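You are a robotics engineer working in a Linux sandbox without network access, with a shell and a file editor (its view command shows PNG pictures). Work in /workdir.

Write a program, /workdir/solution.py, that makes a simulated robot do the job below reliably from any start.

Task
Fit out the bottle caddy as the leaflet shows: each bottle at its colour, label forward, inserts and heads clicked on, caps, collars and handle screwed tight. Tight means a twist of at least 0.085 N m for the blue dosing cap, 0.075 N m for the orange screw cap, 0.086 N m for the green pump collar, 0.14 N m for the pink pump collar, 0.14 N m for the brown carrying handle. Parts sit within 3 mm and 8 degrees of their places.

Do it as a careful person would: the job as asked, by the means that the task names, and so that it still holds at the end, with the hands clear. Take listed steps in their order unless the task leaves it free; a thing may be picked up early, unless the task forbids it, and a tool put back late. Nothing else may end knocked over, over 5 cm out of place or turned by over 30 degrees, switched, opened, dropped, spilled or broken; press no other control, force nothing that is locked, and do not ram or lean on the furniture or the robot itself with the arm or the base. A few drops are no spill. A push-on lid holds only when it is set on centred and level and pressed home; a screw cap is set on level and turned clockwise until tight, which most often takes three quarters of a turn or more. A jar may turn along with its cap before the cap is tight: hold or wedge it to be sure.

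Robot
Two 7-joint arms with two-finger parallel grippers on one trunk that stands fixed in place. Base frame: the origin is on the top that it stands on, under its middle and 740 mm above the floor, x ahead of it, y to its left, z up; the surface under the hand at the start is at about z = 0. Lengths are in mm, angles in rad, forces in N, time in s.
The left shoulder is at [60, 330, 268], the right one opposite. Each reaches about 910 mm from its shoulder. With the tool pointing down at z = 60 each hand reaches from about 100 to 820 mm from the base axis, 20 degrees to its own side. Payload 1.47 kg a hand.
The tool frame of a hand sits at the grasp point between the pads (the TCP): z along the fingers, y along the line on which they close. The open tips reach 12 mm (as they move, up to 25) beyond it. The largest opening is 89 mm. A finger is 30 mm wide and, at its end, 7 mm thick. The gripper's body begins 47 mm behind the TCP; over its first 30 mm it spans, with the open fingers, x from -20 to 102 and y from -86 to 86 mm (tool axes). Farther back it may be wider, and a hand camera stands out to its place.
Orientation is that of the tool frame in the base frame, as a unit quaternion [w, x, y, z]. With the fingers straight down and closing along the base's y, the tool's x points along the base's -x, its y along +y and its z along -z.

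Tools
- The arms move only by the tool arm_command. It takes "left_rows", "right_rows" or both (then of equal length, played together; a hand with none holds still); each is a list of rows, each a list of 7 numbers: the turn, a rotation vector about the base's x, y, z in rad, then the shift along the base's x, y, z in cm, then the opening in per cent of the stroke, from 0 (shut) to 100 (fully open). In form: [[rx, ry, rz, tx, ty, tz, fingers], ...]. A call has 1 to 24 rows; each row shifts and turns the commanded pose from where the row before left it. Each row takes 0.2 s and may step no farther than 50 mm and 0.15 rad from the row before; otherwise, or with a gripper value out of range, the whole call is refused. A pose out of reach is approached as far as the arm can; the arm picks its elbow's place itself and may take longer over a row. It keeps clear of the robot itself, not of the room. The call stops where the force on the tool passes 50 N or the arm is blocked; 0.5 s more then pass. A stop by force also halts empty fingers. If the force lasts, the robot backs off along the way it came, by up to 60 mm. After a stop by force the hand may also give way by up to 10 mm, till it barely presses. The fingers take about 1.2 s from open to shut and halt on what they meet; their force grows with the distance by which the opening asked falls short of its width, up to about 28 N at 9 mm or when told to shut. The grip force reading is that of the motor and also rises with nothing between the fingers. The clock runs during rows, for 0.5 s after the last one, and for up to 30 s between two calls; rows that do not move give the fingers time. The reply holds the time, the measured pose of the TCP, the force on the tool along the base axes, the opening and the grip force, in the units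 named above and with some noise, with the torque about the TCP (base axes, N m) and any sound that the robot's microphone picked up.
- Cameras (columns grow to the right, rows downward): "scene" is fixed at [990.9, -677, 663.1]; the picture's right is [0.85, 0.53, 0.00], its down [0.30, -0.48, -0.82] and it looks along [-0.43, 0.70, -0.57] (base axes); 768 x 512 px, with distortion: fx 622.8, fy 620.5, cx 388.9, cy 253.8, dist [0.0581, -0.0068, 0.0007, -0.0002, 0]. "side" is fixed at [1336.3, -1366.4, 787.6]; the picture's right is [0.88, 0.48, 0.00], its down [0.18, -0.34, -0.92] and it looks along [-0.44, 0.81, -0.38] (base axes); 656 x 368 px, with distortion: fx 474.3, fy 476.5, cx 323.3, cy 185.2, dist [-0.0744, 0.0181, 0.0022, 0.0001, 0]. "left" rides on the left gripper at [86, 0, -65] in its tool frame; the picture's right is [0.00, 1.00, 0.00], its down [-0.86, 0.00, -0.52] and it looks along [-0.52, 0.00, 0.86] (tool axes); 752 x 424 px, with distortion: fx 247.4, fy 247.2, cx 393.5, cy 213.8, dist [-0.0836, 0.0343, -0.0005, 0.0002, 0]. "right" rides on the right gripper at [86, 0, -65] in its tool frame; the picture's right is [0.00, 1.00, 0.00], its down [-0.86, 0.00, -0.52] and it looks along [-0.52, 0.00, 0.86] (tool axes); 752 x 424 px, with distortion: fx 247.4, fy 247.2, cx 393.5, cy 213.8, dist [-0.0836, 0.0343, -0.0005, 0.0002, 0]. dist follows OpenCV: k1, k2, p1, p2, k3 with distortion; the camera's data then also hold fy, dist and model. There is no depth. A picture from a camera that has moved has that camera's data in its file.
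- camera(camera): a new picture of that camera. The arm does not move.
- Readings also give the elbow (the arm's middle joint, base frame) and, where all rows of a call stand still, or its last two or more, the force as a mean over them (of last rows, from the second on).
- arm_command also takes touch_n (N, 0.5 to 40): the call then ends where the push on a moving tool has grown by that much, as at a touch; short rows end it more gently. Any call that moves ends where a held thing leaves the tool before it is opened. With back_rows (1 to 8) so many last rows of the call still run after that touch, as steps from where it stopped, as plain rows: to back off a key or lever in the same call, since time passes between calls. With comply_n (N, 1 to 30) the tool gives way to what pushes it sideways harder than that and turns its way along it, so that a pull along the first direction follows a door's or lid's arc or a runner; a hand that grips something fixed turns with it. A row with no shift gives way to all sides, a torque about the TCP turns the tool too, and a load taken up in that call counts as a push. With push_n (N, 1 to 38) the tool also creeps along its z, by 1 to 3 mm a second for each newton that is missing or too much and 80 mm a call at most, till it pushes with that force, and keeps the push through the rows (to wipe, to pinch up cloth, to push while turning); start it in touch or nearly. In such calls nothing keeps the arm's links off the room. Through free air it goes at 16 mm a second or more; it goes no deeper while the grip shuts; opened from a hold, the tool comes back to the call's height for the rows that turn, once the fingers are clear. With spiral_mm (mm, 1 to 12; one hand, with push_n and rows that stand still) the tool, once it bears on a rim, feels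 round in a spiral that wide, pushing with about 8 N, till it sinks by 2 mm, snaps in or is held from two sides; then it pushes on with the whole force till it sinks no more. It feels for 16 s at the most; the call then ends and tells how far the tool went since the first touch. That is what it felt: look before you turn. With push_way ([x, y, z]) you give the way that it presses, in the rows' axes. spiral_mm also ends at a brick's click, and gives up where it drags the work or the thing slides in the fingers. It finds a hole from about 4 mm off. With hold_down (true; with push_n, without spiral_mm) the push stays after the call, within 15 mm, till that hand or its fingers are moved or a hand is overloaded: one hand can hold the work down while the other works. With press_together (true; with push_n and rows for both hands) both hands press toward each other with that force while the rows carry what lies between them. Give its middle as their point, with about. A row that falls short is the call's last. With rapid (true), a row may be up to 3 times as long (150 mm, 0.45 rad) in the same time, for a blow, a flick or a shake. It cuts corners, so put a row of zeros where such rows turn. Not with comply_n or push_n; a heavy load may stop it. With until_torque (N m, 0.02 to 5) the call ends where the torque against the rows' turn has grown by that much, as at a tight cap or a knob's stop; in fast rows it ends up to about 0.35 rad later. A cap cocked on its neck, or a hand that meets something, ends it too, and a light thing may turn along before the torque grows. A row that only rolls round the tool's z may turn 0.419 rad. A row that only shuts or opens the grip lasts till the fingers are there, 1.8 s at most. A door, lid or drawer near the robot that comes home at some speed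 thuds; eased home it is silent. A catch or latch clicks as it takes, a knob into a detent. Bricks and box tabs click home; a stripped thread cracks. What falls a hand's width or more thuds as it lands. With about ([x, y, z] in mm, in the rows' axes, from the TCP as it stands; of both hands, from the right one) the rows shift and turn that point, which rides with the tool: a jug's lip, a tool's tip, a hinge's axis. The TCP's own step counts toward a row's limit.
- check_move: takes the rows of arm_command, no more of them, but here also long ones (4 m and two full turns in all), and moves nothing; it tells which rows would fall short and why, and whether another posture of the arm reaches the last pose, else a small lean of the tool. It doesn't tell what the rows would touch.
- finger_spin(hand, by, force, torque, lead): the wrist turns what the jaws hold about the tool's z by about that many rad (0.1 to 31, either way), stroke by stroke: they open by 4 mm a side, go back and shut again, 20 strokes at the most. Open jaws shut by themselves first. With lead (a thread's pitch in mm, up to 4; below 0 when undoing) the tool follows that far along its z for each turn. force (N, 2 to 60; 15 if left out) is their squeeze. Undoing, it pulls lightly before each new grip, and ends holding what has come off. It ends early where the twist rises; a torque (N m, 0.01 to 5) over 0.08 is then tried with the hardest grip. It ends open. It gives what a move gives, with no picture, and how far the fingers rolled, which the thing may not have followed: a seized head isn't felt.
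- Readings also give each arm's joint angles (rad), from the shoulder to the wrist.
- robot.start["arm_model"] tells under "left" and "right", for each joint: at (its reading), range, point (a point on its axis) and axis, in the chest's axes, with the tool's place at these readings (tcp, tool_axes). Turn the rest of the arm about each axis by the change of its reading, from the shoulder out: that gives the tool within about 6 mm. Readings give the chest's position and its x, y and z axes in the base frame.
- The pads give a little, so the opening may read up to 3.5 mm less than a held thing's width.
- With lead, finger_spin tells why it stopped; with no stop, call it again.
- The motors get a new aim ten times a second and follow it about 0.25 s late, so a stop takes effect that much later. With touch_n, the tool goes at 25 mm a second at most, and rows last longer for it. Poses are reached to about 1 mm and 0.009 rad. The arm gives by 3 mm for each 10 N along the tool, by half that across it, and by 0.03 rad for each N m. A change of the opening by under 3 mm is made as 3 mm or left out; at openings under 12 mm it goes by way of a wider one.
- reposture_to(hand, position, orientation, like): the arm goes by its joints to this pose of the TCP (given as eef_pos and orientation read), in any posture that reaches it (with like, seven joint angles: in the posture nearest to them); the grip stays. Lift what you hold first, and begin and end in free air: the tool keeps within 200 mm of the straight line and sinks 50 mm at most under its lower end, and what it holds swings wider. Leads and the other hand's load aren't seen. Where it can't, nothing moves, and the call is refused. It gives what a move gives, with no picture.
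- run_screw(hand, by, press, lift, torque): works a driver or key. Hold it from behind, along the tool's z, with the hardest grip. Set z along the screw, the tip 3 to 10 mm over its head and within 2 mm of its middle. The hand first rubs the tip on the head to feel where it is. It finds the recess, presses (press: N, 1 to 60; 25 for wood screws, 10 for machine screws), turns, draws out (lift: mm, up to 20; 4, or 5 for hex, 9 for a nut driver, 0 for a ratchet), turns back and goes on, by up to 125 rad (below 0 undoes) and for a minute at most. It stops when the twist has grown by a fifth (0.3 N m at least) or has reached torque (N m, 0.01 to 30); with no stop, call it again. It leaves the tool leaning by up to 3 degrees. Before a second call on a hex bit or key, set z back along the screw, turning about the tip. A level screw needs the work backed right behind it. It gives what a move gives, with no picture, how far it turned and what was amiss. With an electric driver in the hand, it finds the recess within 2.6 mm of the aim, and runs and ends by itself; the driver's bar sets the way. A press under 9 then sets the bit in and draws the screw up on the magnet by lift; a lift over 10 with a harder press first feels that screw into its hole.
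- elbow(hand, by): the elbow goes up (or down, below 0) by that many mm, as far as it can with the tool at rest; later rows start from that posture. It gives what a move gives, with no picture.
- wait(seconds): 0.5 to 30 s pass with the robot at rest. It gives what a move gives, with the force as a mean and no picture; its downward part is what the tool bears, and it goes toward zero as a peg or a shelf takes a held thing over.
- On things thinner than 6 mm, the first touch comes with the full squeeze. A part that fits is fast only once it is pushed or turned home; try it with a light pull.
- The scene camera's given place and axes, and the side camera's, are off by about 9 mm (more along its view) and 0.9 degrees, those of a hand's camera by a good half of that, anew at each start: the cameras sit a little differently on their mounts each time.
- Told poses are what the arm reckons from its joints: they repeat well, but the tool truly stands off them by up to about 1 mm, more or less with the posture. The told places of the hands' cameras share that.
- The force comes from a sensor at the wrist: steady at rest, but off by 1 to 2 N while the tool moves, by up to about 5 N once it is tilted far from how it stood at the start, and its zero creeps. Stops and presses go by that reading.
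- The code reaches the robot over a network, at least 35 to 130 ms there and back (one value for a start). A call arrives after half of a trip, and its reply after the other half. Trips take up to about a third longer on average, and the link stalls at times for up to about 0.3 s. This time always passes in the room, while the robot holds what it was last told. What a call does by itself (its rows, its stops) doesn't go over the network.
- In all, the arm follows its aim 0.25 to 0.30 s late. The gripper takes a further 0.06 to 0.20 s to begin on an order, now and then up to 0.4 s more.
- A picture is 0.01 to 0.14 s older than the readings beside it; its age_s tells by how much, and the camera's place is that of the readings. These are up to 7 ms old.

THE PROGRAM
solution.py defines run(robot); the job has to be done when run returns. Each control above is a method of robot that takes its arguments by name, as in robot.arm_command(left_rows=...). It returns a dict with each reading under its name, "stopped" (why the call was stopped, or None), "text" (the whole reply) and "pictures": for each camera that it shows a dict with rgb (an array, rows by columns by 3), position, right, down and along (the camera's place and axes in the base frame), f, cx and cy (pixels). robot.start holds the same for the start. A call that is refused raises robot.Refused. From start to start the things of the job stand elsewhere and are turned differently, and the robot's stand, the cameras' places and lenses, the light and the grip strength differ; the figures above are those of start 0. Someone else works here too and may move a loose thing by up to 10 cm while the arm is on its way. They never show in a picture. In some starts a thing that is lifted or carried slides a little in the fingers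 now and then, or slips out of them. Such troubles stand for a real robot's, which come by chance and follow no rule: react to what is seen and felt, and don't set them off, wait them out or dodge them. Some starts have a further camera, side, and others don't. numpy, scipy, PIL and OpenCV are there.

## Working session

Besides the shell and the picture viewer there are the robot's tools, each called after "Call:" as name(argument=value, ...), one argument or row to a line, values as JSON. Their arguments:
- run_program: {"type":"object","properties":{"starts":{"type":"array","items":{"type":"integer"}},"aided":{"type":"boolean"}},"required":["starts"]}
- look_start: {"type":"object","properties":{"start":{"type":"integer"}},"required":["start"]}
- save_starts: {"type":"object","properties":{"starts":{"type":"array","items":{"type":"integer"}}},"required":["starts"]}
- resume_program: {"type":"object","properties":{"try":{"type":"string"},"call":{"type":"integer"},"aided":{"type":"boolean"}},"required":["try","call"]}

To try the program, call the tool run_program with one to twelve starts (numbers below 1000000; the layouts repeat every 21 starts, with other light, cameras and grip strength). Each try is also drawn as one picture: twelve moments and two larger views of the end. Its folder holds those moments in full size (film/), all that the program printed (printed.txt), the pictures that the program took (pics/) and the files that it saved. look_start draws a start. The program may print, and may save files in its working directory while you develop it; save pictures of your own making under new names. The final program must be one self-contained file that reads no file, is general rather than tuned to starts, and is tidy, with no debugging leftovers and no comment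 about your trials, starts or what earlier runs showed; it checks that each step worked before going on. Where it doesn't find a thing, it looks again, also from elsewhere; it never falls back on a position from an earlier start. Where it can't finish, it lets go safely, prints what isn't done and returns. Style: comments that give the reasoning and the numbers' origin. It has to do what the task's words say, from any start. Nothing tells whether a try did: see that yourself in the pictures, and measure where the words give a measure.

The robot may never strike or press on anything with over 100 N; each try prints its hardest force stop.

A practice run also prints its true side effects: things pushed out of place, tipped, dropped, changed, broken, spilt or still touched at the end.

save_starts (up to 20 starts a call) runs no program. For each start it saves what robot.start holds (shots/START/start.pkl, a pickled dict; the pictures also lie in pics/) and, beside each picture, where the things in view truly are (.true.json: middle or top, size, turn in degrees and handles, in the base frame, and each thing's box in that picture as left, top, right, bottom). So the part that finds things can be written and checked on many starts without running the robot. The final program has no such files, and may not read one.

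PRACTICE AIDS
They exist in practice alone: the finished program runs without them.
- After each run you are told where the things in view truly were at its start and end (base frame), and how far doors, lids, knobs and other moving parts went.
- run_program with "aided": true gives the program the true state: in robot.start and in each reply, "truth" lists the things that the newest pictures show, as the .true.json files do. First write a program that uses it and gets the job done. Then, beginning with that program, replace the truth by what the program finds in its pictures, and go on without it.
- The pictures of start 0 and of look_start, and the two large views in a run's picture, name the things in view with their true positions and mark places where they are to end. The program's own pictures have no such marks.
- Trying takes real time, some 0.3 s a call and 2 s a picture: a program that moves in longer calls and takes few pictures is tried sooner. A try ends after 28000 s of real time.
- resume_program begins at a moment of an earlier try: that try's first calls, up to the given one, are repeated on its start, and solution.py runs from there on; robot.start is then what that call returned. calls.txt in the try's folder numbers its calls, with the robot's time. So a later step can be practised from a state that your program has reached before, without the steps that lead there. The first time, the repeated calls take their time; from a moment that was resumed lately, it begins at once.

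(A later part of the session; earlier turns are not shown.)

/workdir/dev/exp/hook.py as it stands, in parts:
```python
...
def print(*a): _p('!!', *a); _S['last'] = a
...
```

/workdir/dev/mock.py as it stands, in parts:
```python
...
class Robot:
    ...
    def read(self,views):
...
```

```bash
cd /workdir; sed -n 1370,1800p solution.py
```

```text
        self.board, self.caddy = Thing("board", BOARD), Thing("caddy", CADDY)
        self.stand, self.leaflet = Thing("stand", STAND), Thing("leaflet", LEAFLET)
        self.parts = make_parts()
        self.fitted = []        # the parts that are home, in the order of their fitting
        self.confirmed = []     # the parts that have just been searched for

    def things(self, *but):
        """What stands on the table and may hide a thing or be in the way."""
        return [thing for thing in (self.caddy, self.stand, *self.parts.values())
                if thing.pose is not None and thing not in but]

    def loose(self):
        return [part for part in self.parts.values() if part.pose is not None and part not in self.fitted]

    def terrain(self, *but):
        if self.leaflet.pose is None:      # nothing is known yet: anything may be anywhere
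            return Terrain(None, [Thing("anything", Shape(block(GREY, *SEARCHED.T)), Pose())])
        # The leaflet's sides are faint and found only to within 30 mm.
        leaflets = [Thing("leaflet", LEAFLET, self.leaflet.pose @ Pose(p=[8, y, 0])) for y in (-30, 30)]
        return Terrain(self.board, [*self.things(*but), *leaflets, Thing("peg", PEG, self.board.pose)])

    # Seats

    def stack(self, part):
        """What else has been fitted at the part's pocket, from the bottom up."""
        return [other for other in self.fitted if other.colour == part.colour
                and other is not part and "handle" not in (other.kind, part.kind)]

    def mate(self, part):
        """The thing that the part goes onto or into; a head goes on the pump, not on its collar."""
        depth = {"bottle": 0, "insert": 1, "pump": 1}.get(part.kind, 2)
        return [self.caddy, *self.stack(part)[:depth]][-1]

    def seat(self, part):
        """The part's pose when it is home."""
        seat = self.caddy.pose @ Pose(p=[0, 0 if part.kind == "handle" else POCKETS[part.colour], part.sizes.home])
        mate = self.mate(part)
        if mate is not self.caddy:
            seat.p[:2] = mate.pose(Z * mate.shape.height)[:2]
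        return seat

    def misfit(self, part):
        """How far the part is from home: sideways, upward, leaning and, if that matters, turned."""
        pose = self.seat(part).inverse() @ part.pose
        datum = Z * part.sizes.tips if part.kind == "pump" else part.shape.middle     # where it shows
        offset = pose(datum) - datum
        return norm(offset[:2]), offset[2], pose.tilt, heading(pose.R[:, 0]) * part.has_front

    def has_entered(self, part):
        """Whether the part is in or on its seat and only has to be turned or pushed home."""
        aside, above, lean, turned = self.misfit(part)
        return (aside < 3.5 and above < part.sizes.entered - part.sizes.home and lean < 0.17
                and (part.kind != "bottle" or abs(turned) < 0.4))

    # Looking again

    def refit_caddy(self, views):
        """Fits the caddy from where it is thought to be; what is on it goes along."""
        before = self.caddy.pose
        if fit(self.caddy, views, self.things(self.caddy), [4, 4, 0.01, 1e-4, 1e-4, 0.03], (6, 4, 3, 2, 1)) < FOUND:
            self.caddy.pose = before
            return False
        for part in self.fitted:
            part.pose = self.caddy.pose @ before.inverse() @ part.pose
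        return True

    def refit_bottle(self, bottle, views):
        """Fits a bottle within its play in the pocket; what is on it goes along."""
        before = bottle.pose.p
        score = fit(bottle, views, self.things(bottle), [1.5, 1.5, 0.01, 1e-4, 1e-4, 0.08], (3, 2, 1.5, 1))
        for part in self.stack(bottle):
            part.pose = part.pose.shifted(bottle.pose.p - before)
        return score

    def refit(self, part, views, standing=True):
        """Fits a part from where it is thought to be, or else marks it as lost."""
        others = self.things(part)
        if not part.is_vouched_for(part.refit(views, others, standing), views, others):
            raise part.lose()
        part.last_place = part.middle

    def refit_seat(self, part, views):
        if not self.refit_caddy(views):
            raise Trouble("the caddy is not where it was")
        bottle, mate = next(iter(self.stack(part)), None), self.mate(part)
        if bottle and self.refit_bottle(bottle, views) < FOUND:
            raise Trouble(f"the {bottle.name} is not seen in its place")
        if mate not in (self.caddy, bottle):
            fit(mate, views, self.things(mate), [1, 1, 0.01, 1e-4, 1e-4, 1e-4], (2, 1.5, 1, 1))

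    # Searching

    def read_survey(self, views):
        """Calibrates the cameras and finds everything in pictures of the whole table."""
        for hand in {view.hand for view in views}:
            balance_white(hand, [view for view in views if view.hand is hand])
        calibrate(views, [], (2, 1, 1))
        evidence = Evidence(views, *SEARCHED)
        self.board.pose = evidence.rectangle(BOARD, GREY, 0, np.arange(-0.3, 0.3, 0.01))
        self.search_box(self.caddy, WARM, evidence, views)
        calibrate(views, [self.board, self.caddy], (6, 4, 3, 2, 1, 1))
        if min(agreement(thing, views, self.things(thing)) for thing in (self.board, self.caddy)) <= FOUND:
            raise Trouble("the caddy and its board were not found")
        self.search_box(self.stand, WHITE, evidence, views)
        self.best_of(self.leaflet, evidence.leaflets(self.board.pose.p[0] - 150), views, (8, 5, 3))
        self.search(self.parts.values(), evidence, views)

    def review(self, views, box, held):
        """Checks the things in the views, and searches the box for those that are lost."""
        evidence = Evidence(views, *box)
        before = self.caddy.pose
        if not self.refit_caddy(views):
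            if self.search_box(self.caddy, WARM, evidence, views) <= FOUND:
                self.caddy.pose = before
            for part in self.fitted:
                part.pose = self.caddy.pose @ before.inverse() @ part.pose
        for part in self.loose():
            if part.seems_gone(views, self.things(part)):
                part.lose()
        self.confirmed = self.lost(held)
        self.search(self.confirmed, evidence, views)

    def lost(self, held):
        return [part for part in self.parts.values() if part.pose is None and part not in held]

    def best_of(self, thing, poses, views, reaches):
        """Fits a thing that stands flat from each of the poses, and keeps the best."""
        results = []
        for thing.pose in poses:
            results.append((fit(thing, views, self.things(thing), [8, 8, 0.01, 1e-4, 1e-4, 0.1], reaches), thing.pose))
        score, thing.pose = max(results, key=lambda result: result[0])
        return score

    def search_box(self, thing, colour, evidence, views):
        pose = evidence.rectangle(thing.shape, colour, BOARD_TOP, np.arange(0, PI, 0.025))
        return self.best_of(thing, [pose, pose.turned(Z * PI)], views, (6, 4, 3, 2, 1))

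    def search(self, parts, evidence, views):
        """Looks for the parts in what the known things leave of the evidence."""
        for thing in self.things(*parts):
            evidence.explain(thing)
        for part in parts:
            guesses = [] if part.pose is None else [part.pose]
            if part.kind == "pump" and part.last_place is None:
                guesses.append(self.stand.pose @ Pose(p=STAND_SEATS[part.colour]))
            if part.last_place is not None and norm(flat(part.last_place - self.seat(part).p)) < 50:
                guesses += [self.seat(part).shifted(Z * up) for up in (0, part.sizes.rim - part.sizes.home)]
            others = self.things(part)
            score = part.search(evidence, views, self.board, others, guesses) - 0.01     # out of view is not found
            if not part.is_vouched_for(score, views, others) or part.seems_gone(views, others):
                part.pose = None
            else:
                part.last_place = part.middle
                evidence.explain(part)


# ---------------------------------------------------------------------------------------------
# Choosing grips
# ---------------------------------------------------------------------------------------------

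BACK_OFF = Pose(p=-25 * Z)     # the tool comes to a grip, and leaves it, along its own axis
FLOOR_GAP = 1.5                # what the fingers leave over the board: the arm is true to about 1 mm
Plan = collections.namedtuple("Plan", "hand grip opening end")


class Grip:
    """A way to hold a part. tips is the pose of the tool's axes at the finger tips, in the part's
    frame. Merit is counted in millimetres of clearance that it is worth."""

    def __init__(self, part, tips, merit, lean=None):
        points = tips.inverse()(part.shape.points)
        within = np.min([15 - np.abs(points[:, 0]), -points[:, 2], 40 + points[:, 2]], axis=0)     # the pads' border
        gripped = points[within > 0, 1]
        self.width, middle = np.ptp(gripped), (gripped.max() + gripped.min()) / 2
        self.least_width = np.ptp(points[within > min(3, within.max() / 2), 1])      # should the very border miss
        # In a grip from the side, the open fingers have to pass the whole part.
        self.span = self.width if lean is None else 2 * np.abs(points[:, 1] - middle).max()
        self.tool = tips @ Pose(p=[0, middle, -tip_reach(self.width)])
        self.merit, self.lean = merit, lean

    def floor_gap(self, part, terrain):
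        tool = part.pose @ self.tool
        return min(terrain.floor_gap(tool(gripper_points(round(width)))) for width in (self.width, self.span + 14))


def top_grips(part, terrain):
    """Grips along the part's axis: across a bottle's faces, else at any turn. A head is held
    beside its nozzle, or at need squarely across it, but not askew on it."""
    grips = []
    for spin, higher in itertools.product(range(0, 360, 90 if part.kind == "bottle" else 15), (0, 2.5, 5)):
        grip = Grip(part, Pose(pointing_down(math.radians(spin)), Z * (part.sizes.tips + higher)), -2 * higher)
        on_nozzle = part.kind == "head" and grip.width > 2 * part.shape.high[1] + 0.5
        grip.merit -= 5 * on_nozzle
        if (part.sizes.tips + higher < part.shape.height - 3 and not (on_nozzle and spin % 180 != 90)
                and grip.floor_gap(part, terrain) > FLOOR_GAP):
            grips.append(grip)
    return grips


def side_grips(part, terrain, low, high):
    """Grips that close level across the part, between two heights on it, with the tool pitched.
    If it is pitched toward the top of a lying part, pitching the other way stands the part up."""
    if 0.14 < part.pose.tilt < 2.7:
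        sides, pitches = [heading(part.pose.axis)], [-30, -15, 0, 15, 27, 35, 42, 49, 55]
    else:
        sides = heading(part.pose.R[:, 0]) + np.arange(0, 2 * PI, PI / 2 if part.kind == "bottle" else PI / 4)
        pitches = [20, 35] if part.pose.tilt < 1 else [35, 49]
    waist = part.pose(Z * np.arange(low, high + 0.5)[:, None])
    heights = np.linspace(low, high, 2 * min(5, 1 + (high - low) // 5) + 1)[1::2]
    grips = []
    for lean, pitch, camera_side in itertools.product(map(toward, sides), np.radians(pitches), (1, -1)):
        R = tool_axes(-math.cos(pitch) * Z - math.sin(pitch) * lean, camera_side * lean)
        for height, across, depth in itertools.product(heights, (-10, -5, 0, 5, 10), (4, 7, 10, 15)):
            tips = Pose(R, part.pose(Z * height) + R @ [across, 0, depth])
            if terrain.floor_gap(tips([[15, 0, 0], [-15, 0, 0]])) < FLOOR_GAP:
                continue
            # A grip is the firmer the longer the line of contact and the deeper it lies in the pads.
            x, _, z = tips.inverse()(waist).T
            inside = np.minimum(15 - np.abs(x), -z)
            merit = 2.5 * math.sqrt(min(smoothstep(inside, 1.5, 5).sum(), 16)) + 0.6 * min(inside.max(), 10)
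            grip = Grip(part, part.pose.inverse() @ tips, merit, lean)
            gap = grip.floor_gap(part, terrain)
            grip.merit += min(gap, 4) - 5 * (part.kind == "head" and grip.width > 2 * part.shape.high[1] + 1.5)
            grip.merit -= 0.4 * (grip.width - grip.least_width)
            gripper = gripper_shape(round(min(STROKE, grip.span + 14)))
            if gap > FLOOR_GAP and gripper.distance(grip.tool.inverse()(part.shape.points[::3])).min() > 5:
                grips.append(grip)
    return grips


def set_downs(part, grip, tilt):
    """Ways to let the part go on the board, tilted so far toward x: (merit, tool pose over the origin).
    The fingers or the camera may meet the board first. A squat part can then be let go a little
    above it and still leaning, by 16 degrees less than it could lean without falling over."""
    spare = math.atan2(np.abs(part.shape.pieces[0].corners[:, 1]).max(), part.shape.middle[2]) - math.radians(16)
    lean = unit(flat(part.pose.axis)) if grip.lean is None else grip.lean
    for extra in np.arange(0, spare, math.radians(6)) if part.squat and grip.lean is not None else [0.0]:
        R = turn(-Z * heading(lean)) @ part.pose.R
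        pose = Pose(swing(R[:, 2], turn(Y * (tilt + extra)) @ Z) @ R)
        lowest = pose(part.shape.corners)[:, 2].min()
        gap = max(0.0, lowest + FLOOR_GAP - (pose @ grip.tool)(gripper_points(round(grip.width)))[:, 2].min())
        tool = (pose @ grip.tool).shifted(Z * (BOARD_TOP + gap - lowest) - flat(pose(part.shape.middle)))
        lean_of_tool = angle_between(tool.axis, -Z)
        if gap <= 6 * part.squat and lean_of_tool < math.radians(58):
            yield -1.2 * gap - 10 * extra - 4 * lean_of_tool ** 2, tool


def free_places(terrain, radius):
    """The free spots of the board, each turned in twelve ways."""
    return [Pose(turn(Z * side), flat(spot)) for spot in terrain.free_spots(radius) for side in np.arange(12) * PI / 6]


def on_places(tool, places):
    return [place @ tool for place in places]


def suits_pitched_grip(hands, terrain, place):
    """Whether a part that lies at the place, with its top toward x, could be taken at 45 degrees."""
    tools = [place @ Pose(tool_axes(-Z - X, side * X), [30, 0, 35]) for side in (1, -1)]
    return any(room(terrain, tool, 50) > 10 and hand.reaches(tool, terrain, 130) for tool in tools for hand in hands)


def on_seat(part, seat, hold):
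    """The tool's poses with the part home: one if its front matters, else at every turn."""
    return [seat.spun(spin) @ hold.inverse() for spin in np.arange(1 if part.has_front else 24) * PI / 12]


def room(terrain, tool, opening):
    """The gripper's clearance at a pose and on its way there."""
    cloud = gripper_points(round(min(STROKE, opening)))
    return min(terrain.clearance(pose(cloud)) for pose in (tool, tool @ BACK_OFF))


def best_end(hand, terrain, tools, opening, rise):
    """The roomiest and easiest of the tool's poses that the hand reaches from that much higher, or None."""
    rooms = [room(terrain, tool, opening) for tool in tools]
    for k in np.argsort([hand.effort(tool) - min(gap, 14) for tool, gap in zip(tools, rooms)]):
        if rooms[k] >= LEAST_ROOM and hand.reaches(tools[k], terrain, rise):
            return tools[k]
    return None


def best_plan(hands, part, terrain, ways, end_terrain):
    """The best hand and grip to take the part with, or None. A way is its merit, a grip, and a
    function that lists the tool's poses at which that grip could end."""
    ranked = []
    for merit, grip, ends in sorted(ways, key=lambda way: -way[0])[:400]:
        tool = part.pose @ grip.tool
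        # Less play between the open fingers and the part is worth it only to gain room outside.
        options = [(min(gap, 14) - cost, grip.span + play) for play, cost in ((14, 0), (8, 4))
                   for gap in [room(terrain, tool, grip.span + play)] if gap >= LEAST_ROOM]
        if options and terrain.clearance(tool(gripper_points(round(grip.width)))) >= LEAST_ROOM / 2:
            worth, opening = max(options)
            ranked += [(merit + worth - hand.effort(tool), hand, grip, opening, ends) for hand in hands]
    tries = 0
    for _, hand, grip, opening, ends in sorted(ranked, key=lambda option: -option[0]):
        tool = part.pose @ grip.tool
        if tries < 60 and hand.reaches(tool, terrain, 130):
            tries += 1
            end = best_end(hand, end_terrain, ends(), grip.span + 10, part.lift)
            if end is not None:
                return Plan(hand, grip, opening, end)
    return None


def plan_fitting(hands, world, part):
    """A plan that takes the part straight to its seat, or None."""
    end_terrain = world.terrain(part, *world.stack(part))
    terrain = end_terrain if world.has_entered(part) else world.terrain(part)
    if part.pose.tilt < 0.7:
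        grips = top_grips(part, terrain)
    elif part.kind == "pump":
        # A pump cannot be stood up, so it goes into the neck in a pitched grip. The pads must end
        # so little below its flange that its body has entered before they meet the neck.
        grips = [grip for grip in side_grips(part, terrain, *part.sizes.waist) if angle_between(grip.tool.axis, -Z) < 1.0
                 and grip.tool(gripper_shape(round(grip.width)).corners)[:, 2].min() > 71]
    else:
        return None
    ways = [(grip.merit, grip, functools.partial(on_seat, part, world.seat(part), grip.tool.inverse())) for grip in grips]
    return best_plan(hands, part, terrain, ways, end_terrain)


def plan_setting_down(hands, world, part, tilt):
    """A plan that leaves the part at that tilt on a free spot of the board, or None. A long part
    that stays lying may be taken almost anywhere along it, but a pump by its dip tube only at need."""
    terrain, height = world.terrain(part), round(part.shape.height)
    if part.pose.tilt <= 0.14:
        waists = [(round(part.sizes.tips), min(height, round(part.sizes.tips) + 20))]
    elif tilt and height > 50:
        waists = [(55, 100), (10, 40)] if part.kind == "pump" else [(10, height - 10)]
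    else:
        waists = [part.sizes.waist]
    places = free_places(terrain, part.shape.radius if tilt else part.shape.high[0])
    places = [place for place in places if not tilt or suits_pitched_grip(hands, terrain, place)]

    def best(grips):
        return best_plan(hands, part, terrain, [(grip.merit + merit, grip, functools.partial(on_places, tool, places))
                                                for grip in grips for merit, tool in set_downs(part, grip, tilt)], terrain)

    plan = best(top_grips(part, terrain)) if part.pose.tilt < 0.7 else None
    for waist in waists:
        plan = plan or best(side_grips(part, terrain, *waist))
    return plan


# ---------------------------------------------------------------------------------------------
# Handling
# ---------------------------------------------------------------------------------------------

# Where a part is tried when it catches on its seat's rim: a lattice of 0.9 mm, the nearest first.
# The cameras judge the way along the tool's x less well, so the search spreads faster that way.
PECKS = sorted((0.9 * np.array([i + j / 2, j * 0.866, 0]) for i in range(-6, 7) for j in range(-6, 7)),
               key=lambda offset: math.hypot(offset[0], 1.4 * offset[1]))[:40]
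HARDEST_PUSH = 40.0      # push fits take up to 35 N, and the arm stops at 50


def camera_side(tool):
    return unit(flat(tool.R[:, 0]))


def look_from(hand, terrain, poses):
    """Pictures from the poses, or from as near to them as the hand can get."""
    views = []
    for pose in poses:
        if pose := hand.vantage(pose, terrain):
            hand.travel(pose, terrain)
            views.append(hand.look())
    return views


def look_over_tool(hand, terrain, tool):
    """A picture from as close above a pose of the tool as is clear, on the way down to it."""
    hand.travel(tool, terrain, tool)
    return hand.look()


def camera_above(tool):
    """The pose drawn back so that its camera looks straight down on the place; an error in height
    then does not move what it sees."""
    return tool.shifted(-70 * camera_side(tool))


def look_round(hand, terrain, centre, offset):
    """Pictures from four sides, starting with the side that the wrist is nearer to."""
    sides = heading(centre - hand.shoulder) + np.array([2.4, 0.8, -0.8, -2.4]) * math.copysign(1, hand.roll(hand.aim))
    return look_from(hand, terrain, [Pose(pointing_down(side), centre + offset * toward(side)) for side in sides])


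def follow_load(hand, world, view, gain=0.15):
    """Notes whether the load has slid out along the fingers, or else shifted or turned between the
    pads. A single view is unsure of distances, so only a change that gains so much agreement counts."""
    load, part, others = view.load, hand.load, world.things()
    load.shape, slides = hand.load_seen, []
    for slide in range(13):
        load.pose = view.tool @ hand.hold.shifted(slide * Z)
        slides.append((agreement(load, [view], others), load.pose))
    before, load.pose = max(slides[:1] + [pair for pair in slides if pair[0] > slides[0][0] + gain], key=lambda pair: pair[0])
    hand.hold = view.tool.inverse() @ load.pose
    after = fit(load, [view], others, [1.5, 0.5, 3, 0.03, 0.1, 0.1 if part.has_front else 0.002],
                axes=pointing_down(heading(view.tool.R[:, 0])), pivot=Z * np.clip(hand.hold.inverse()(Z * 15)[2], 0, part.shape.height))
    if after > before + gain:
        hand.hold = view.tool.inverse() @ load.pose
    load.pose = view.tool @ hand.hold


def as_seen(thing, view, others):
    """The thing's shape with just the edges that the view shows, and just where it shows them."""
    edges = Edges(view, thing, others, 1.5)
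    shown = (edges.clarity > 0.4) & (np.abs(edges.offset) < 1.5)
    return thing.shape.with_edges(np.column_stack([edges.local[:, :14], edges.offset])[shown])


def pick(world, part, plan):
    """Looks at the part closely, grips it and notes how it sits in the fingers."""
    hand, grip, terrain = plan.hand, plan.grip, world.terrain()
    hand.asked, hand.span = min(STROKE, plan.opening), grip.span
    tool = part.pose @ grip.tool
    upright = Pose(pointing_down(heading(tool.R[:, 0])), part.middle)
    wide = look_from(hand, terrain, [upright.at_height(CRUISE)])
    for other in world.loose():
        if other not in world.confirmed and other.seems_gone(wide, world.things(other)):
            raise other.lose()
    views = [*look_from(hand, terrain, [camera_above(upright)]), look_over_tool(hand, terrain, tool @ BACK_OFF)]
    world.refit(part, views)
    hand.move(Pose((part.pose @ grip.tool).R, [*(part.pose @ grip.tool @ BACK_OFF).p[:2], hand.aim.p[2]]))
    hand.approach(part.pose @ grip.tool @ BACK_OFF)
    hand.approach(part.pose @ grip.tool)
    views.append(hand.look())
    if part.colour_share(views[-1:], world.things(part)) < 0.4:     # less than elsewhere: the hand shades it
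        raise part.lose()
    world.refit(part, views)
```

```bash
cd /workdir; sed -n 1800,2227p solution.py
```

```text
    world.refit(part, views)
    if norm((part.pose @ grip.tool).p - hand.pose.p) > 1.5:
        hand.approach(part.pose @ grip.tool)
    hand.grip(0)
    give = 16 if part.kind == "pump" else 7      # the pads give by 3.5 mm, and a pump by 13 mm
    if not max(EMPTY, grip.least_width - give) < hand.opening < grip.width + 3:
        raise Trouble(f"the fingers closed to {hand.opening:.0f} mm on the {part.name}")
    # The pads centre the part between them; what is off along them, and about them, stays.
    error = hand.pose.inverse() @ part.pose @ grip.tool
    hand.hold = Pose(turn(rotvec(error.R) * Y), error.p * [1, 0, 1]) @ grip.tool.inverse()
    hand.load, hand.load_seen, hand.load_width, part.pose = part, part.shape, hand.opening, None
    follow_load(hand, world, view := hand.look(), 0.2)
    hand.load_seen = as_seen(view.load, view, world.things())


def unload(hand):
    """From now on the part counts as standing where the hand has brought it."""
    part = hand.load
    part.pose = hand.pose @ hand.hold
    part.last_place, hand.load, hand.hold = part.middle, None, None


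def let_go(hand):
    """Takes the push off what is held, opens, and backs away along the tool's axis."""
    hand.play([hand.pose])
    hand.grip(max(hand.opening, hand.span) + 10)
    hand.move(hand.aim @ BACK_OFF, step=10)


def set_down(hand, world, end):
    """Lowers the load until it, or the fingers, touch the board, and lets go."""
    part, terrain, planned = hand.load, world.terrain(), end @ hand.hold
    hand.travel(end, terrain, end)
    follow_load(hand, world, hand.look())
    end = planned @ hand.hold.inverse()
    end = end.shifted(-Z * min(0.0, terrain.floor_gap(end(hand.cloud()))))
    hand.move(end.at_height(max(end.p[2] + 10, hand.aim.p[2])))
    hand.approach(end.shifted(7 * Z))
    hand.feel(end.shifted(-3 * Z), 2, 0.7)
    unload(hand)
    let_go(hand)
    if part.pose.tilt < 0.75:
        part.pose = Pose(swing(part.pose.axis, Z) @ part.pose.R, [*part.pose.p[:2], BOARD_TOP])


def thread_in(hand, tool):
    """Feels a pump's dip tube down through the neck until the tool is at the pose. The camera can
    hardly tell if it leans its way, and 3 degrees put its end 5 mm off."""
    for aside in (0, -3, 3, -6, 6, -9, 9):
        goal = tool.shifted(aside * camera_side(tool))
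        hand.move(goal.at_height(hand.aim.p[2]))
        if not hand.feel(goal, 2, 1.5):
            return
        hand.move(hand.aim.shifted(6 * Z))
    raise Trouble("the dip tube does not enter the neck")


def place(hand, world):
    """Brings the load onto its seat. Parts have under a millimetre of play and catch on flat rims,
    so it is lowered lightly, and where it catches it is lifted and tried a little to one side."""
    part, sizes, terrain = hand.load, hand.load.sizes, world.terrain()
    end = best_end(hand, world.terrain(*world.stack(part)), on_seat(part, world.seat(part), hand.hold),
                   hand.span + 10, part.lift - 30)
    if end is None:
        raise Trouble(f"the {part.name} cannot be brought to its seat as it is held")
    spin = heading((world.seat(part).inverse() @ end @ hand.hold).R[:, 0])

    def tool(height):
        return world.seat(part).spun(spin).shifted(Z * (height - sizes.home)) @ hand.hold.inverse()

    def look_again(view):
        follow_load(hand, world, view)
        world.refit_seat(part, [*views, view])

    def height():
        return (hand.pose @ hand.hold).p[2] - BOARD_TOP

    def fingers_on_neck():
        """A pitched grip on a pump is planned so that the pump has entered by then."""
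        return part.kind == "pump" and hand.pose(gripper_points(round(hand.opening)))[:, 2].min() < BOARD_TOP + NECK_TOP + 1

    views = look_from(hand, terrain, [camera_above(end)] if angle_between(end.axis, -Z) < 0.3 else [])
    look_again(last := look_over_tool(hand, terrain, end))
    views.append(last)
    hand.move(tool(max(height(), sizes.rim + 8)))
    if part.kind == "pump":
        thread_in(hand, tool(sizes.rim + 8))
    hand.approach(tool(sizes.rim + 8))
    for count, peck in enumerate(PECKS):
        if count % 8 == 0:
            hand.move(tool(sizes.rim + 6))
            look_again(hand.look())
        offset = pointing_down(heading(end.R[:, 0])) @ peck
        hand.line_up(tool(sizes.rim + 2.5).shifted(offset), hand.hold(Z * 66 if part.kind == "pump" else Z * 0))
        bottom = tool(sizes.home - 3).shifted(offset)
        hand.feel(bottom, 2, 0.7)
        if part.kind == "head":
            # Its socket is tight from the mouth on, so only a push tells. The pads slide at 24 N.
            first = height()
            part.clicked = press(hand, 18)
            if part.clicked or height() < first - 2:
                return
        elif fingers_on_neck():
            return
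        elif height() < sizes.entered:
            if height() > sizes.home + 2 and part.kind in ("bottle", "pump"):
                hand.feel(bottom, 3, 0.7)       # it may only have rubbed on the way
            return
        hand.move(hand.aim.shifted(3 * Z))
    raise Trouble(f"the {part.name} does not enter its seat")


def press(hand, most):
    """Pushes down, step by step, until a snap is heard or the push has reached the most; tells
    whether it snapped. Under a push the arm gives outward half as far as upward, which would cock
    the part, so the aim is drawn back by as much as the tool has moved or pushes sideways."""
    start, zero = hand.pose.p, hand.force
    outward = unit(flat(start - hand.shoulder))

    def snaps(poses):
        hand.play(poses)
        return "snap" in hand.link.readings["text"]

    snapped = False
    for _ in range(30):
        push = hand.force - zero
        if snapped or push[2] > most or start[2] - hand.pose.p[2] > 12:
            break
        drift = flat(hand.pose.p - start) - flat(push) / 3      # sideways the arm resists with 3 N a millimetre
        snapped = snaps([hand.aim.shifted(-1.5 * Z - 0.5 * outward - 0.6 * drift)])
    # A part that has jammed comes free when the push wanders a little.
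    snapped = snapped or snaps([hand.aim.shifted(radius * toward(k)) for k, radius in enumerate([1] + [2] * 12 + [0])])
    return snaps(hand.path([hand.pose], 3)) or snapped


def press_on_top(hand, world, part):
    """Presses a part home with the shut tips."""
    top = Pose(hand.aim.R, part.pose(Z * (part.shape.height + tip_reach(0))))
    hand.grip(0)
    hand.travel(top, world.terrain())
    hand.approach(top.shifted(4 * Z))
    hand.feel(top.shifted(-5 * Z), 2, 0.7)
    part.clicked = press(hand, HARDEST_PUSH)
    hand.move(hand.aim @ BACK_OFF, step=10)
    hand.grip(40)


def screw(hand, world, part):
    """Turns the part clockwise, stroke by stroke, until the twist stops the arm at 1.7 times what
    is asked for. Should the fingers slip before that, 1.3 times will do."""
    terrain = world.terrain(part, *world.stack(part))
    lead, most_turn = (1.25, 90) if part.kind == "handle" else (3.0, 30)     # threads' pitch, and twice their length
    goal, least = 1.7 * TIGHT[part.name], 1.3 * TIGHT[part.name]
    axis, zero, turned, snug = part.pose.p, hand.twist, 0.0, False
    while turned < most_turn:
        if hand.opening < hand.span - 5:
            raise Trouble(f"the fingers have lost the {part.name}")
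        # The twist builds up over the last half radian and the arm stops late, so that is done slowly.
        step = 0.025 if snug else ROW_RAD
        if poses := hand.rolling(axis, -step, lead, terrain):
            stopped = hand.play(poses, until_torque=max(0.03, goal - (hand.twist - zero)) if snug else 0.06)
            if snug and (stopped or (len(poses) == 24 and hand.twist - zero > least)):
                return
            turned, snug = turned + step * len(poses) * (not stopped) + 0.5 * stopped, stopped or hand.twist - zero > 0.05
            continue
        level = hand.pose.p[2]
        hand.play([hand.aim.at_height(level)])
        hand.grip(hand.opening + 9)
        hand.move(Pose(pointing_down(heading(hand.aim.R[:, 0])), [*axis[:2], level]))
        while poses := hand.rolling(axis, ROW_RAD, 0, terrain):
            hand.play(poses)
        zero, turned = hand.twist, turned + 0.5
        hand.grip(0)
        hand.play([hand.aim.shifted(-Z)])      # 2 N keep it on its thread
    raise Trouble(f"the {part.name} does not come tight")


def square_bottle(hand, world, part):
    """Tightening wrings the bottle by up to 9 degrees in its pocket: turns it back by its cap.
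    That takes 0.01 N m; at 0.04 the bottle has met its pocket, and more would undo the cap."""
    bottle, back = world.stack(part)[0], 0.12
    for _ in range(3):
        met = hand.play([hand.aim.turned(Z * angle, part.pose.p) for angle in np.linspace(0, back, 9)[1:]], until_torque=0.04)
        bottle.pose = bottle.pose.spun(-world.misfit(bottle)[3])
        world.refit_bottle(bottle, [hand.look()])
        back = -world.misfit(bottle)[3]
        if abs(back) < 0.04 or met:
            break


def look_over(hand, world, part):
    """Looks at a part on its seat from the tags' side, where labels and nozzles are, and returns
    how far it is from home."""
    terrain, seat = world.terrain(), world.seat(part)
    side = heading(seat.p - hand.shoulder)
    side += np.clip(wrap(heading(seat.R[:, 0]) - side), -2.4, 2.4)
    above = Pose(pointing_down(side), part.pose(Z * part.shape.height))
    views = look_from(hand, terrain, [above.shifted(60 * toward(side)), above, camera_above(above)])
    world.refit_seat(part, views)
    world.refit(part, views, standing=part.kind == "bottle")
    if part.find_front(views, world.things(part), trust=1.0):
        world.refit(part, views, standing=part.kind == "bottle")
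    return world.misfit(part)


def fasten(hand, world):
    """Brings the part that the hand holds on its seat home, lets go and checks it."""
    part = hand.load
    unload(hand)
    if part.has_front:
        hand.move(hand.aim.turned(-Z * world.misfit(part)[3], part.pose.p))
    if part.kind == "insert":
        part.clicked = press(hand, HARDEST_PUSH)
    elif part.name in TIGHT:
        screw(hand, world, part)
        part.pose = part.pose.at_height(world.seat(part).p[2])
        if part.kind != "handle":
            square_bottle(hand, world, part)
    let_go(hand)
    part.pose = world.seat(part).shifted(Z * 4 * (part.kind == "head" and not part.clicked))
    aside, above, lean, turned = look_over(hand, world, part)
    if part.kind == "head" and not part.clicked and world.has_entered(part) and abs(turned) < 0.07:
        press_on_top(hand, world, part)
        part.pose = world.seat(part)
        aside, above, lean, turned = look_over(hand, world, part)
    if part.kind in ("insert", "head") and not part.clicked and above > 0.5:      # the microphone may miss it
        raise Trouble(f"the {part.name} did not click")
    # The task allows 3 mm and 8 degrees.
    if aside > 3 or above > 2.5 or lean > 0.12 or abs(turned) > 0.07 + 0.04 * (part.kind == "bottle"):
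        raise Trouble(f"the {part.name} is not home")
    world.fitted.append(part)


# ---------------------------------------------------------------------------------------------
# The job
# ---------------------------------------------------------------------------------------------

STEPS = ("bottle", "insert", "cap", "pump", "collar", "head", "handle")     # the leaflet's order
ATTEMPTS = 8
SURVEY_HEIGHT = 230.0


class Job:
    """One arm works at a time; the other waits at its side of the table."""

    def __init__(self, robot):
        link = Link(robot)
        self.hands = [Hand(link, "right"), Hand(link, "left")]
        self.world = World()
        self.seatbound = None     # the part last gripped in a way that suits its seat

    def holder(self):
        return next((hand for hand in self.hands if hand.load is not None), None)

    def held(self):
        return [hand.load for hand in self.hands]

    def park(self, hand):
        if not hand.parked:
            hand.travel(hand.parking, self.world.terrain())
            hand.parked = True

    def use(self, hand):
        for other in self.hands:
            if other is not hand:
                self.park(other)
        return hand

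    def nearest_hand(self, point):
        return self.use(min(self.hands, key=lambda hand: norm(point - hand.shoulder) - 150 * (not hand.parked)))

    def unfold(self):
        """An arm may start in a posture that is unfit for this table, so it is parked by its joints."""
        for hand in self.hands:
            hand.move(hand.aim.at_height(max(hand.aim.p[2], 280)))
            if not hand.can_follow(hand.parking):
                hand.reposture(hand.parking, next(hand.postures(hand.parking)))
            self.park(hand)

    # Finding

    def survey(self):
        """Pictures of the whole table, from two stations for each hand."""
        views = []
        for hand in self.hands:
            self.use(hand)
            if hand.load is None:
                hand.grip(STROKE)
            for y in (125, 370):
                views += look_round(hand, self.world.terrain(), np.array([490, hand.side * y, SURVEY_HEIGHT]), 40)
        return views

    def review(self, point):
        """Looks round a place where something may have changed, and then everywhere if a part is lost."""
        world = self.world
        centre = np.array([*np.clip(point[:2], [380, -430], [600, 430]), SURVEY_HEIGHT])
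        views = look_round(self.nearest_hand(centre), world.terrain(), centre, 40)
        box = np.clip(centre + [[-220, -220, -1e3], [220, 220, 1e3]], *SEARCHED)
        world.review(views, box, self.held())
        if world.lost(self.held()):
            world.review(views + self.survey(), SEARCHED, self.held())

    def examine(self, part):
        """Looks at a part from four sides, close by, and finds its attitude anew."""
        world, middle = self.world, part.middle
        views = look_round(self.nearest_hand(middle), world.terrain(), middle + 40 * Z, 0)
        box = middle + np.outer([-1, 1], [1, 1, 1]) * (part.shape.radius + 40)
        world.search([part], Evidence(views, *np.maximum(box, SEARCHED[0])), views)
        if part.pose is None:
            raise Trouble(f"the {part.name} is not where it was")

    # Fitting

    def shift(self, part, tilt):
        """Sets the part on a free spot at that tilt, if there is a way to."""
        plan = plan_setting_down(self.hands, self.world, part, tilt)
        if plan is not None:
            self.seatbound = None
            pick(self.world, part, plan._replace(hand=self.use(plan.hand)))
            set_down(plan.hand, self.world, plan.end)
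        return plan is not None

    def free_up(self, part):
        """Stands the part up, or else moves it or the nearest thing in the way to more room.
        What is upside down is laid on its side first."""
        def as_it_is(thing):
            return thing.pose.tilt if 0.7 <= thing.pose.tilt < 2.3 else PI / 2 * (thing.pose.tilt > 2)

        tries = [(part, 0.0)] if part.kind != "pump" and part.pose.tilt < 2.3 else []
        gaps = {other: other.distance(part.pose(part.shape.corners)).min() for other in self.world.loose()}
        tries += [(other, as_it_is(other)) for other in sorted(gaps, key=gaps.get)
                  if gaps[other] < 60 and (other.kind != "pump" or other.pose.tilt > 0.7)]
        for other, tilt in tries:
            if self.shift(other, tilt):
                return self.examine(other)
        raise Trouble(f"no way was found to grip the {part.name}")

    def install(self, part):
        """Takes the part from wherever it is, or goes on with it in the hand, until it is home."""
        world, hand, entered = self.world, self.holder(), False
        if hand is None:
            if part.pose is None:
                raise Trouble(f"the {part.name} was not found")
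            if part.pose.tilt > 0.14 or part.has_front:
                self.examine(part)
            for _ in range(4):
                if plan := plan_fitting(self.hands, world, part):
                    break
                self.free_up(part)
            else:
                raise Trouble(f"the {part.name} did not come to rest where it can be gripped")
            hand, entered, self.seatbound = self.use(plan.hand), world.has_entered(part), part
            pick(world, part, plan)
        if not entered:
            place(self.use(hand), world)
        fasten(hand, world)

    def put_aside(self, hand):
        """Lowers the load over a free spot until it touches, however it is held, and lets go."""
        terrain, part, hand.hold = self.world.terrain(), hand.load, None
        tool = hand.aim.shifted(Z * (BOARD_TOP + 2 - hand.aim(gripper_points(round(hand.span)))[:, 2].min()) - flat(hand.aim.p))
        end = best_end(self.use(hand), terrain, on_places(tool, free_places(terrain, 20)), hand.span + 10, part.lift)
        if end is None:
            raise Trouble(f"there is no room to set the {part.name} down")
        hand.travel(end, terrain, end)
        hand.move(end.at_height(hand.aim.p[2]))
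        hand.feel(end, 3, 2)
        part.last_place, hand.load = hand.pose.p, None
        let_go(hand)

    def release(self):
        """After trouble: notes a lost load, and takes the fingers off what they were working on."""
        for hand in self.hands:
            if hand.load is not None:
                hand.load.last_place = hand.pose.p
                if hand.opening < EMPTY:
                    hand.load = hand.hold = None
            if hand.load is None and hand.asked == 0:
                let_go(hand)

    def recover(self, part, attempt):
        self.release()
        hand = self.holder()
        if hand is not None and (hand.load is not self.seatbound or hand.hold is None or (attempt % 2 and part.kind != "pump")):
            self.put_aside(hand)
        places = [other.last_place for other in (*self.world.lost(self.held()), part) if other.last_place is not None]
        self.review(places[0] if places else self.world.caddy.pose.p)

    def do(self, part):
        self.world.confirmed = []
        for attempt in range(ATTEMPTS):
            try:
                if attempt:
                    self.recover(part, attempt - 1)
                return self.install(part)
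            except Trouble as trouble:
                print(f"{part.name}: {trouble}")
        raise Trouble(f"the {part.name} could not be fitted")

    def work(self):
        world = self.world
        self.unfold()
        world.read_survey(self.survey())
        for kind in STEPS:
            while todo := [part for part in world.parts.values() if part.kind == kind and part not in world.fitted]:
                # What stands upright goes first, which leaves more room for the rest.
                self.do(min(todo, key=lambda part: PI if part.pose is None else round(part.pose.tilt, 0)))

    def finish(self):
        """Lets go of what is still held and takes the hands out of the way."""
        for action in (self.release, lambda: self.holder() and self.put_aside(self.holder()),
                       *(functools.partial(self.park, hand) for hand in self.hands)):
            try:
                action()
            except Trouble as trouble:
                print(trouble)
        undone = [name for name, part in self.world.parts.items() if part not in self.world.fitted]
        print(f"Not done: {', '.join(undone)}." if undone else "The caddy is fitted out.")


def run(robot):
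    job = Job(robot)
    try:
        job.work()
    except Trouble as trouble:
        print(f"Giving up: {trouble}.")
    finally:
        job.finish()
```

```bash
cd /workdir/dev; cp ../solution.py /tmp/before.py; grep -nE '.{121,}' src/*.py; cat ed.py; cat > /tmp/unused.py <<'EOF'
import ast, collections, sys
src=open('/workdir/solution.py').read(); t=ast.parse(src)
used=collections.Counter()
for n in ast.walk(t):
    if isinstance(n,ast.Name) and isinstance(n.ctx,ast.Load): used[n.id]+=1
    if isinstance(n,ast.Attribute) and isinstance(n.ctx,ast.Load): used[n.attr]+=1
for n in ast.walk(t):
    if isinstance(n,(ast.FunctionDef,ast.ClassDef)) and not used[n.name] and not n.name.startswith('__'): print('def',n.name,n.lineno)
    if isinstance(n,ast.Name) and isinstance(n.ctx,ast.Store) and not used[n.id] and n.id!='_': print('name',n.id,n.lineno)
    if isinstance(n,ast.Attribute) and isinstance(n.ctx,ast.Store) and not used[n.attr]: print('attr',n.attr,n.lineno)
    if isinstance(n,(ast.Import,ast.ImportFrom)):
        for a in n.names:
            if not used[a.asname or a.name]: print('import',a.name)
for f in ast.walk(t):
    if isinstance(f,ast.FunctionDef):
        loads={n.id for n in ast.walk(f) if isinstance(n,ast.Name) and isinstance(n.ctx,ast.Load)}
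        for a in f.args.args:
            if a.arg not in loads and a.arg!='self': print('arg',f.name,a.arg)
        for n in ast.walk(f):
            if isinstance(n,ast.Name) and isinstance(n.ctx,ast.Store) and n.id not in loads and n.id!='_': print('local',f.name,n.id)
EOF
python /tmp/unused.py
```

```text
src/10_shapes.py:142:    return Shape(drum(colour, diameter, 18), patch(HOLE, ring(7.5, 0), -Z), nozzle(6, 12, diameter / 2 - 1, diameter / 2 + spout))
src/10_shapes.py:163:LEAFLET = Shape(Piece([(x - 148.5 * up, y, 257 * up + 1) for x in (-2, 0) for y in (-210, 210) for up in (0, 1)], WHITE))
src/10_shapes.py:177:        link = [(half + 5, tip - 40), (half + 15, tip - 39), (elbow_y, elbow_z), (elbow_y, elbow_z - 12), (30, -70), (20, -47)]
src/20_vision.py:49:        channels = [ndimage.map_coordinates(self.rgb[..., k], [pixels[..., 1], pixels[..., 0]], np.float32, 1, "nearest")
src/20_vision.py:67:        fits[..., PRINT] = smoothstep(cv2.morphologyEx(cv2.blur(value, (3, 3)), cv2.MORPH_GRADIENT, np.ones((5, 5))), 8, 20)
src/22_search.py:70:        inside, around = (points[np.random.default_rng(0).permutation(len(points))[:200]] for points in (inside, around))
src/22_search.py:81:            origins = origins[(origins[:, 2] + lowest > lowest_floor - 2.5) & (origins[:, 2] + lowest < highest_floor + raised + 2.5)]
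src/22_search.py:85:                scores = self.fits[colours, a[0], a[1], a[2]].mean(axis=1) - self.fits[main, b[0], b[1], b[2]].mean(axis=1)
src/22_search.py:92:            if len(chosen) < count and all(np.abs(pose(ends) - other(ends)).max() > 4 + 0.2 * shape.height for _, other in chosen):
src/24_calibrate.py:30:        outside, inside = (self.view.colours(self.view.project(self.points + way * self.across - shifts[:, None])[0]).sum(axis=2)
src/24_calibrate.py:59:        prior = 1 / np.square([*[6, 6, 6, 0.008, 0.008, 0.008] * len(hands), *[30, 30, 1e-3, 1e-5, 1e-5, 0.3] * len(things)])
src/26_parts.py:36:        return fit(self, views, others, [5, 5, 1.5 if standing else 4, lean, lean, 0.2 if self.has_front else 0.002], reaches)
src/26_parts.py:82:        candidates = [candidate for tilt in tilts for candidate in evidence.candidates(body.shape, self.attitudes(tilt), board, raised, 3)]
src/30_arm.py:72:        return np.r_[joints - SAFE_JOINTS[0], SAFE_JOINTS[1] - joints, (elbow - ELBOW_LOW) / 100, (ELBOW_HIGH - elbow) / 100].min()
src/30_arm.py:248:        return ((norm(reach) - 430) / 110) ** 2 + (self.roll(pose) / 1.8) ** 2 + 10 * max(0.0, unit(reach) @ pose.axis) ** 2
src/30_arm.py:298:        if self.hold is not None and (self.opening < max(EMPTY, self.load_width - 5) or "left the tool" in str(reply["stopped"])):
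src/30_arm.py:374:            way_out = [pose for a, b in itertools.pairwise([*onward[::-1], route[-1], raised[-1]]) for pose in self.line(a, b)]
src/40_world.py:21:                rows, columns = np.mgrid[tuple(slice(a, b + 1) for a, b in zip(corners.min(axis=0), corners.max(axis=0)))]
src/40_world.py:54:        distances, chosen = cv2.distanceTransform((self.heights[0] < 0).astype(np.uint8), cv2.DIST_L2, 5) * self.CELL, []
src/45_plan.py:159:        grips = [grip for grip in side_grips(part, terrain, *part.sizes.waist) if angle_between(grip.tool.axis, -Z) < 1.0
src/45_plan.py:163:    ways = [(grip.merit, grip, functools.partial(on_seat, part, world.seat(part), grip.tool.inverse())) for grip in grips]
src/45_plan.py:182:                                                for grip in grips for merit, tool in set_downs(part, grip, tilt)], terrain)
src/50_skills.py:52:    before, load.pose = max(slides[:1] + [pair for pair in slides if pair[0] > slides[0][0] + gain], key=lambda pair: pair[0])
src/50_skills.py:55:                axes=pointing_down(heading(view.tool.R[:, 0])), pivot=Z * np.clip(hand.hold.inverse()(Z * 15)[2], 0, part.shape.height))
src/50_skills.py:165:        return part.kind == "pump" and hand.pose(gripper_points(round(hand.opening)))[:, 2].min() < BOARD_TOP + NECK_TOP + 1
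src/50_skills.py:249:            turned, snug = turned + step * len(poses) * (not stopped) + 0.5 * stopped, stopped or hand.twist - zero > 0.05
src/50_skills.py:268:        met = hand.play([hand.aim.turned(Z * angle, part.pose.p) for angle in np.linspace(0, back, 9)[1:]], until_torque=0.04)
src/60_task.py:128:        tool = hand.aim.shifted(Z * (BOARD_TOP + 2 - hand.aim(gripper_points(round(hand.span)))[:, 2].min()) - flat(hand.aim.p))
src/60_task.py:151:        if hand is not None and (hand.load is not self.seatbound or hand.hold is None or (attempt % 2 and part.kind != "pump")):
import glob
def sub(f,a,b,n=1):
    f=glob.glob(f'/workdir/dev/src/{f}*.py')[0] if f.isdigit() else f
    s=open(f).read(); assert s.count(a)>=1,(f,a); open(f,'w').write(s.replace(a,b) if n==0 else s.replace(a,b,n))
def between(f,a,b,new):
    f=glob.glob(f'/workdir/dev/src/{f}*.py')[0] if f.isdigit() else f
    s=open(f).read(); i=s.index(a); j=s.index(b,i) if b else len(s); open(f,'w').write(s[:i]+new+s[j:])
def run 2220
```

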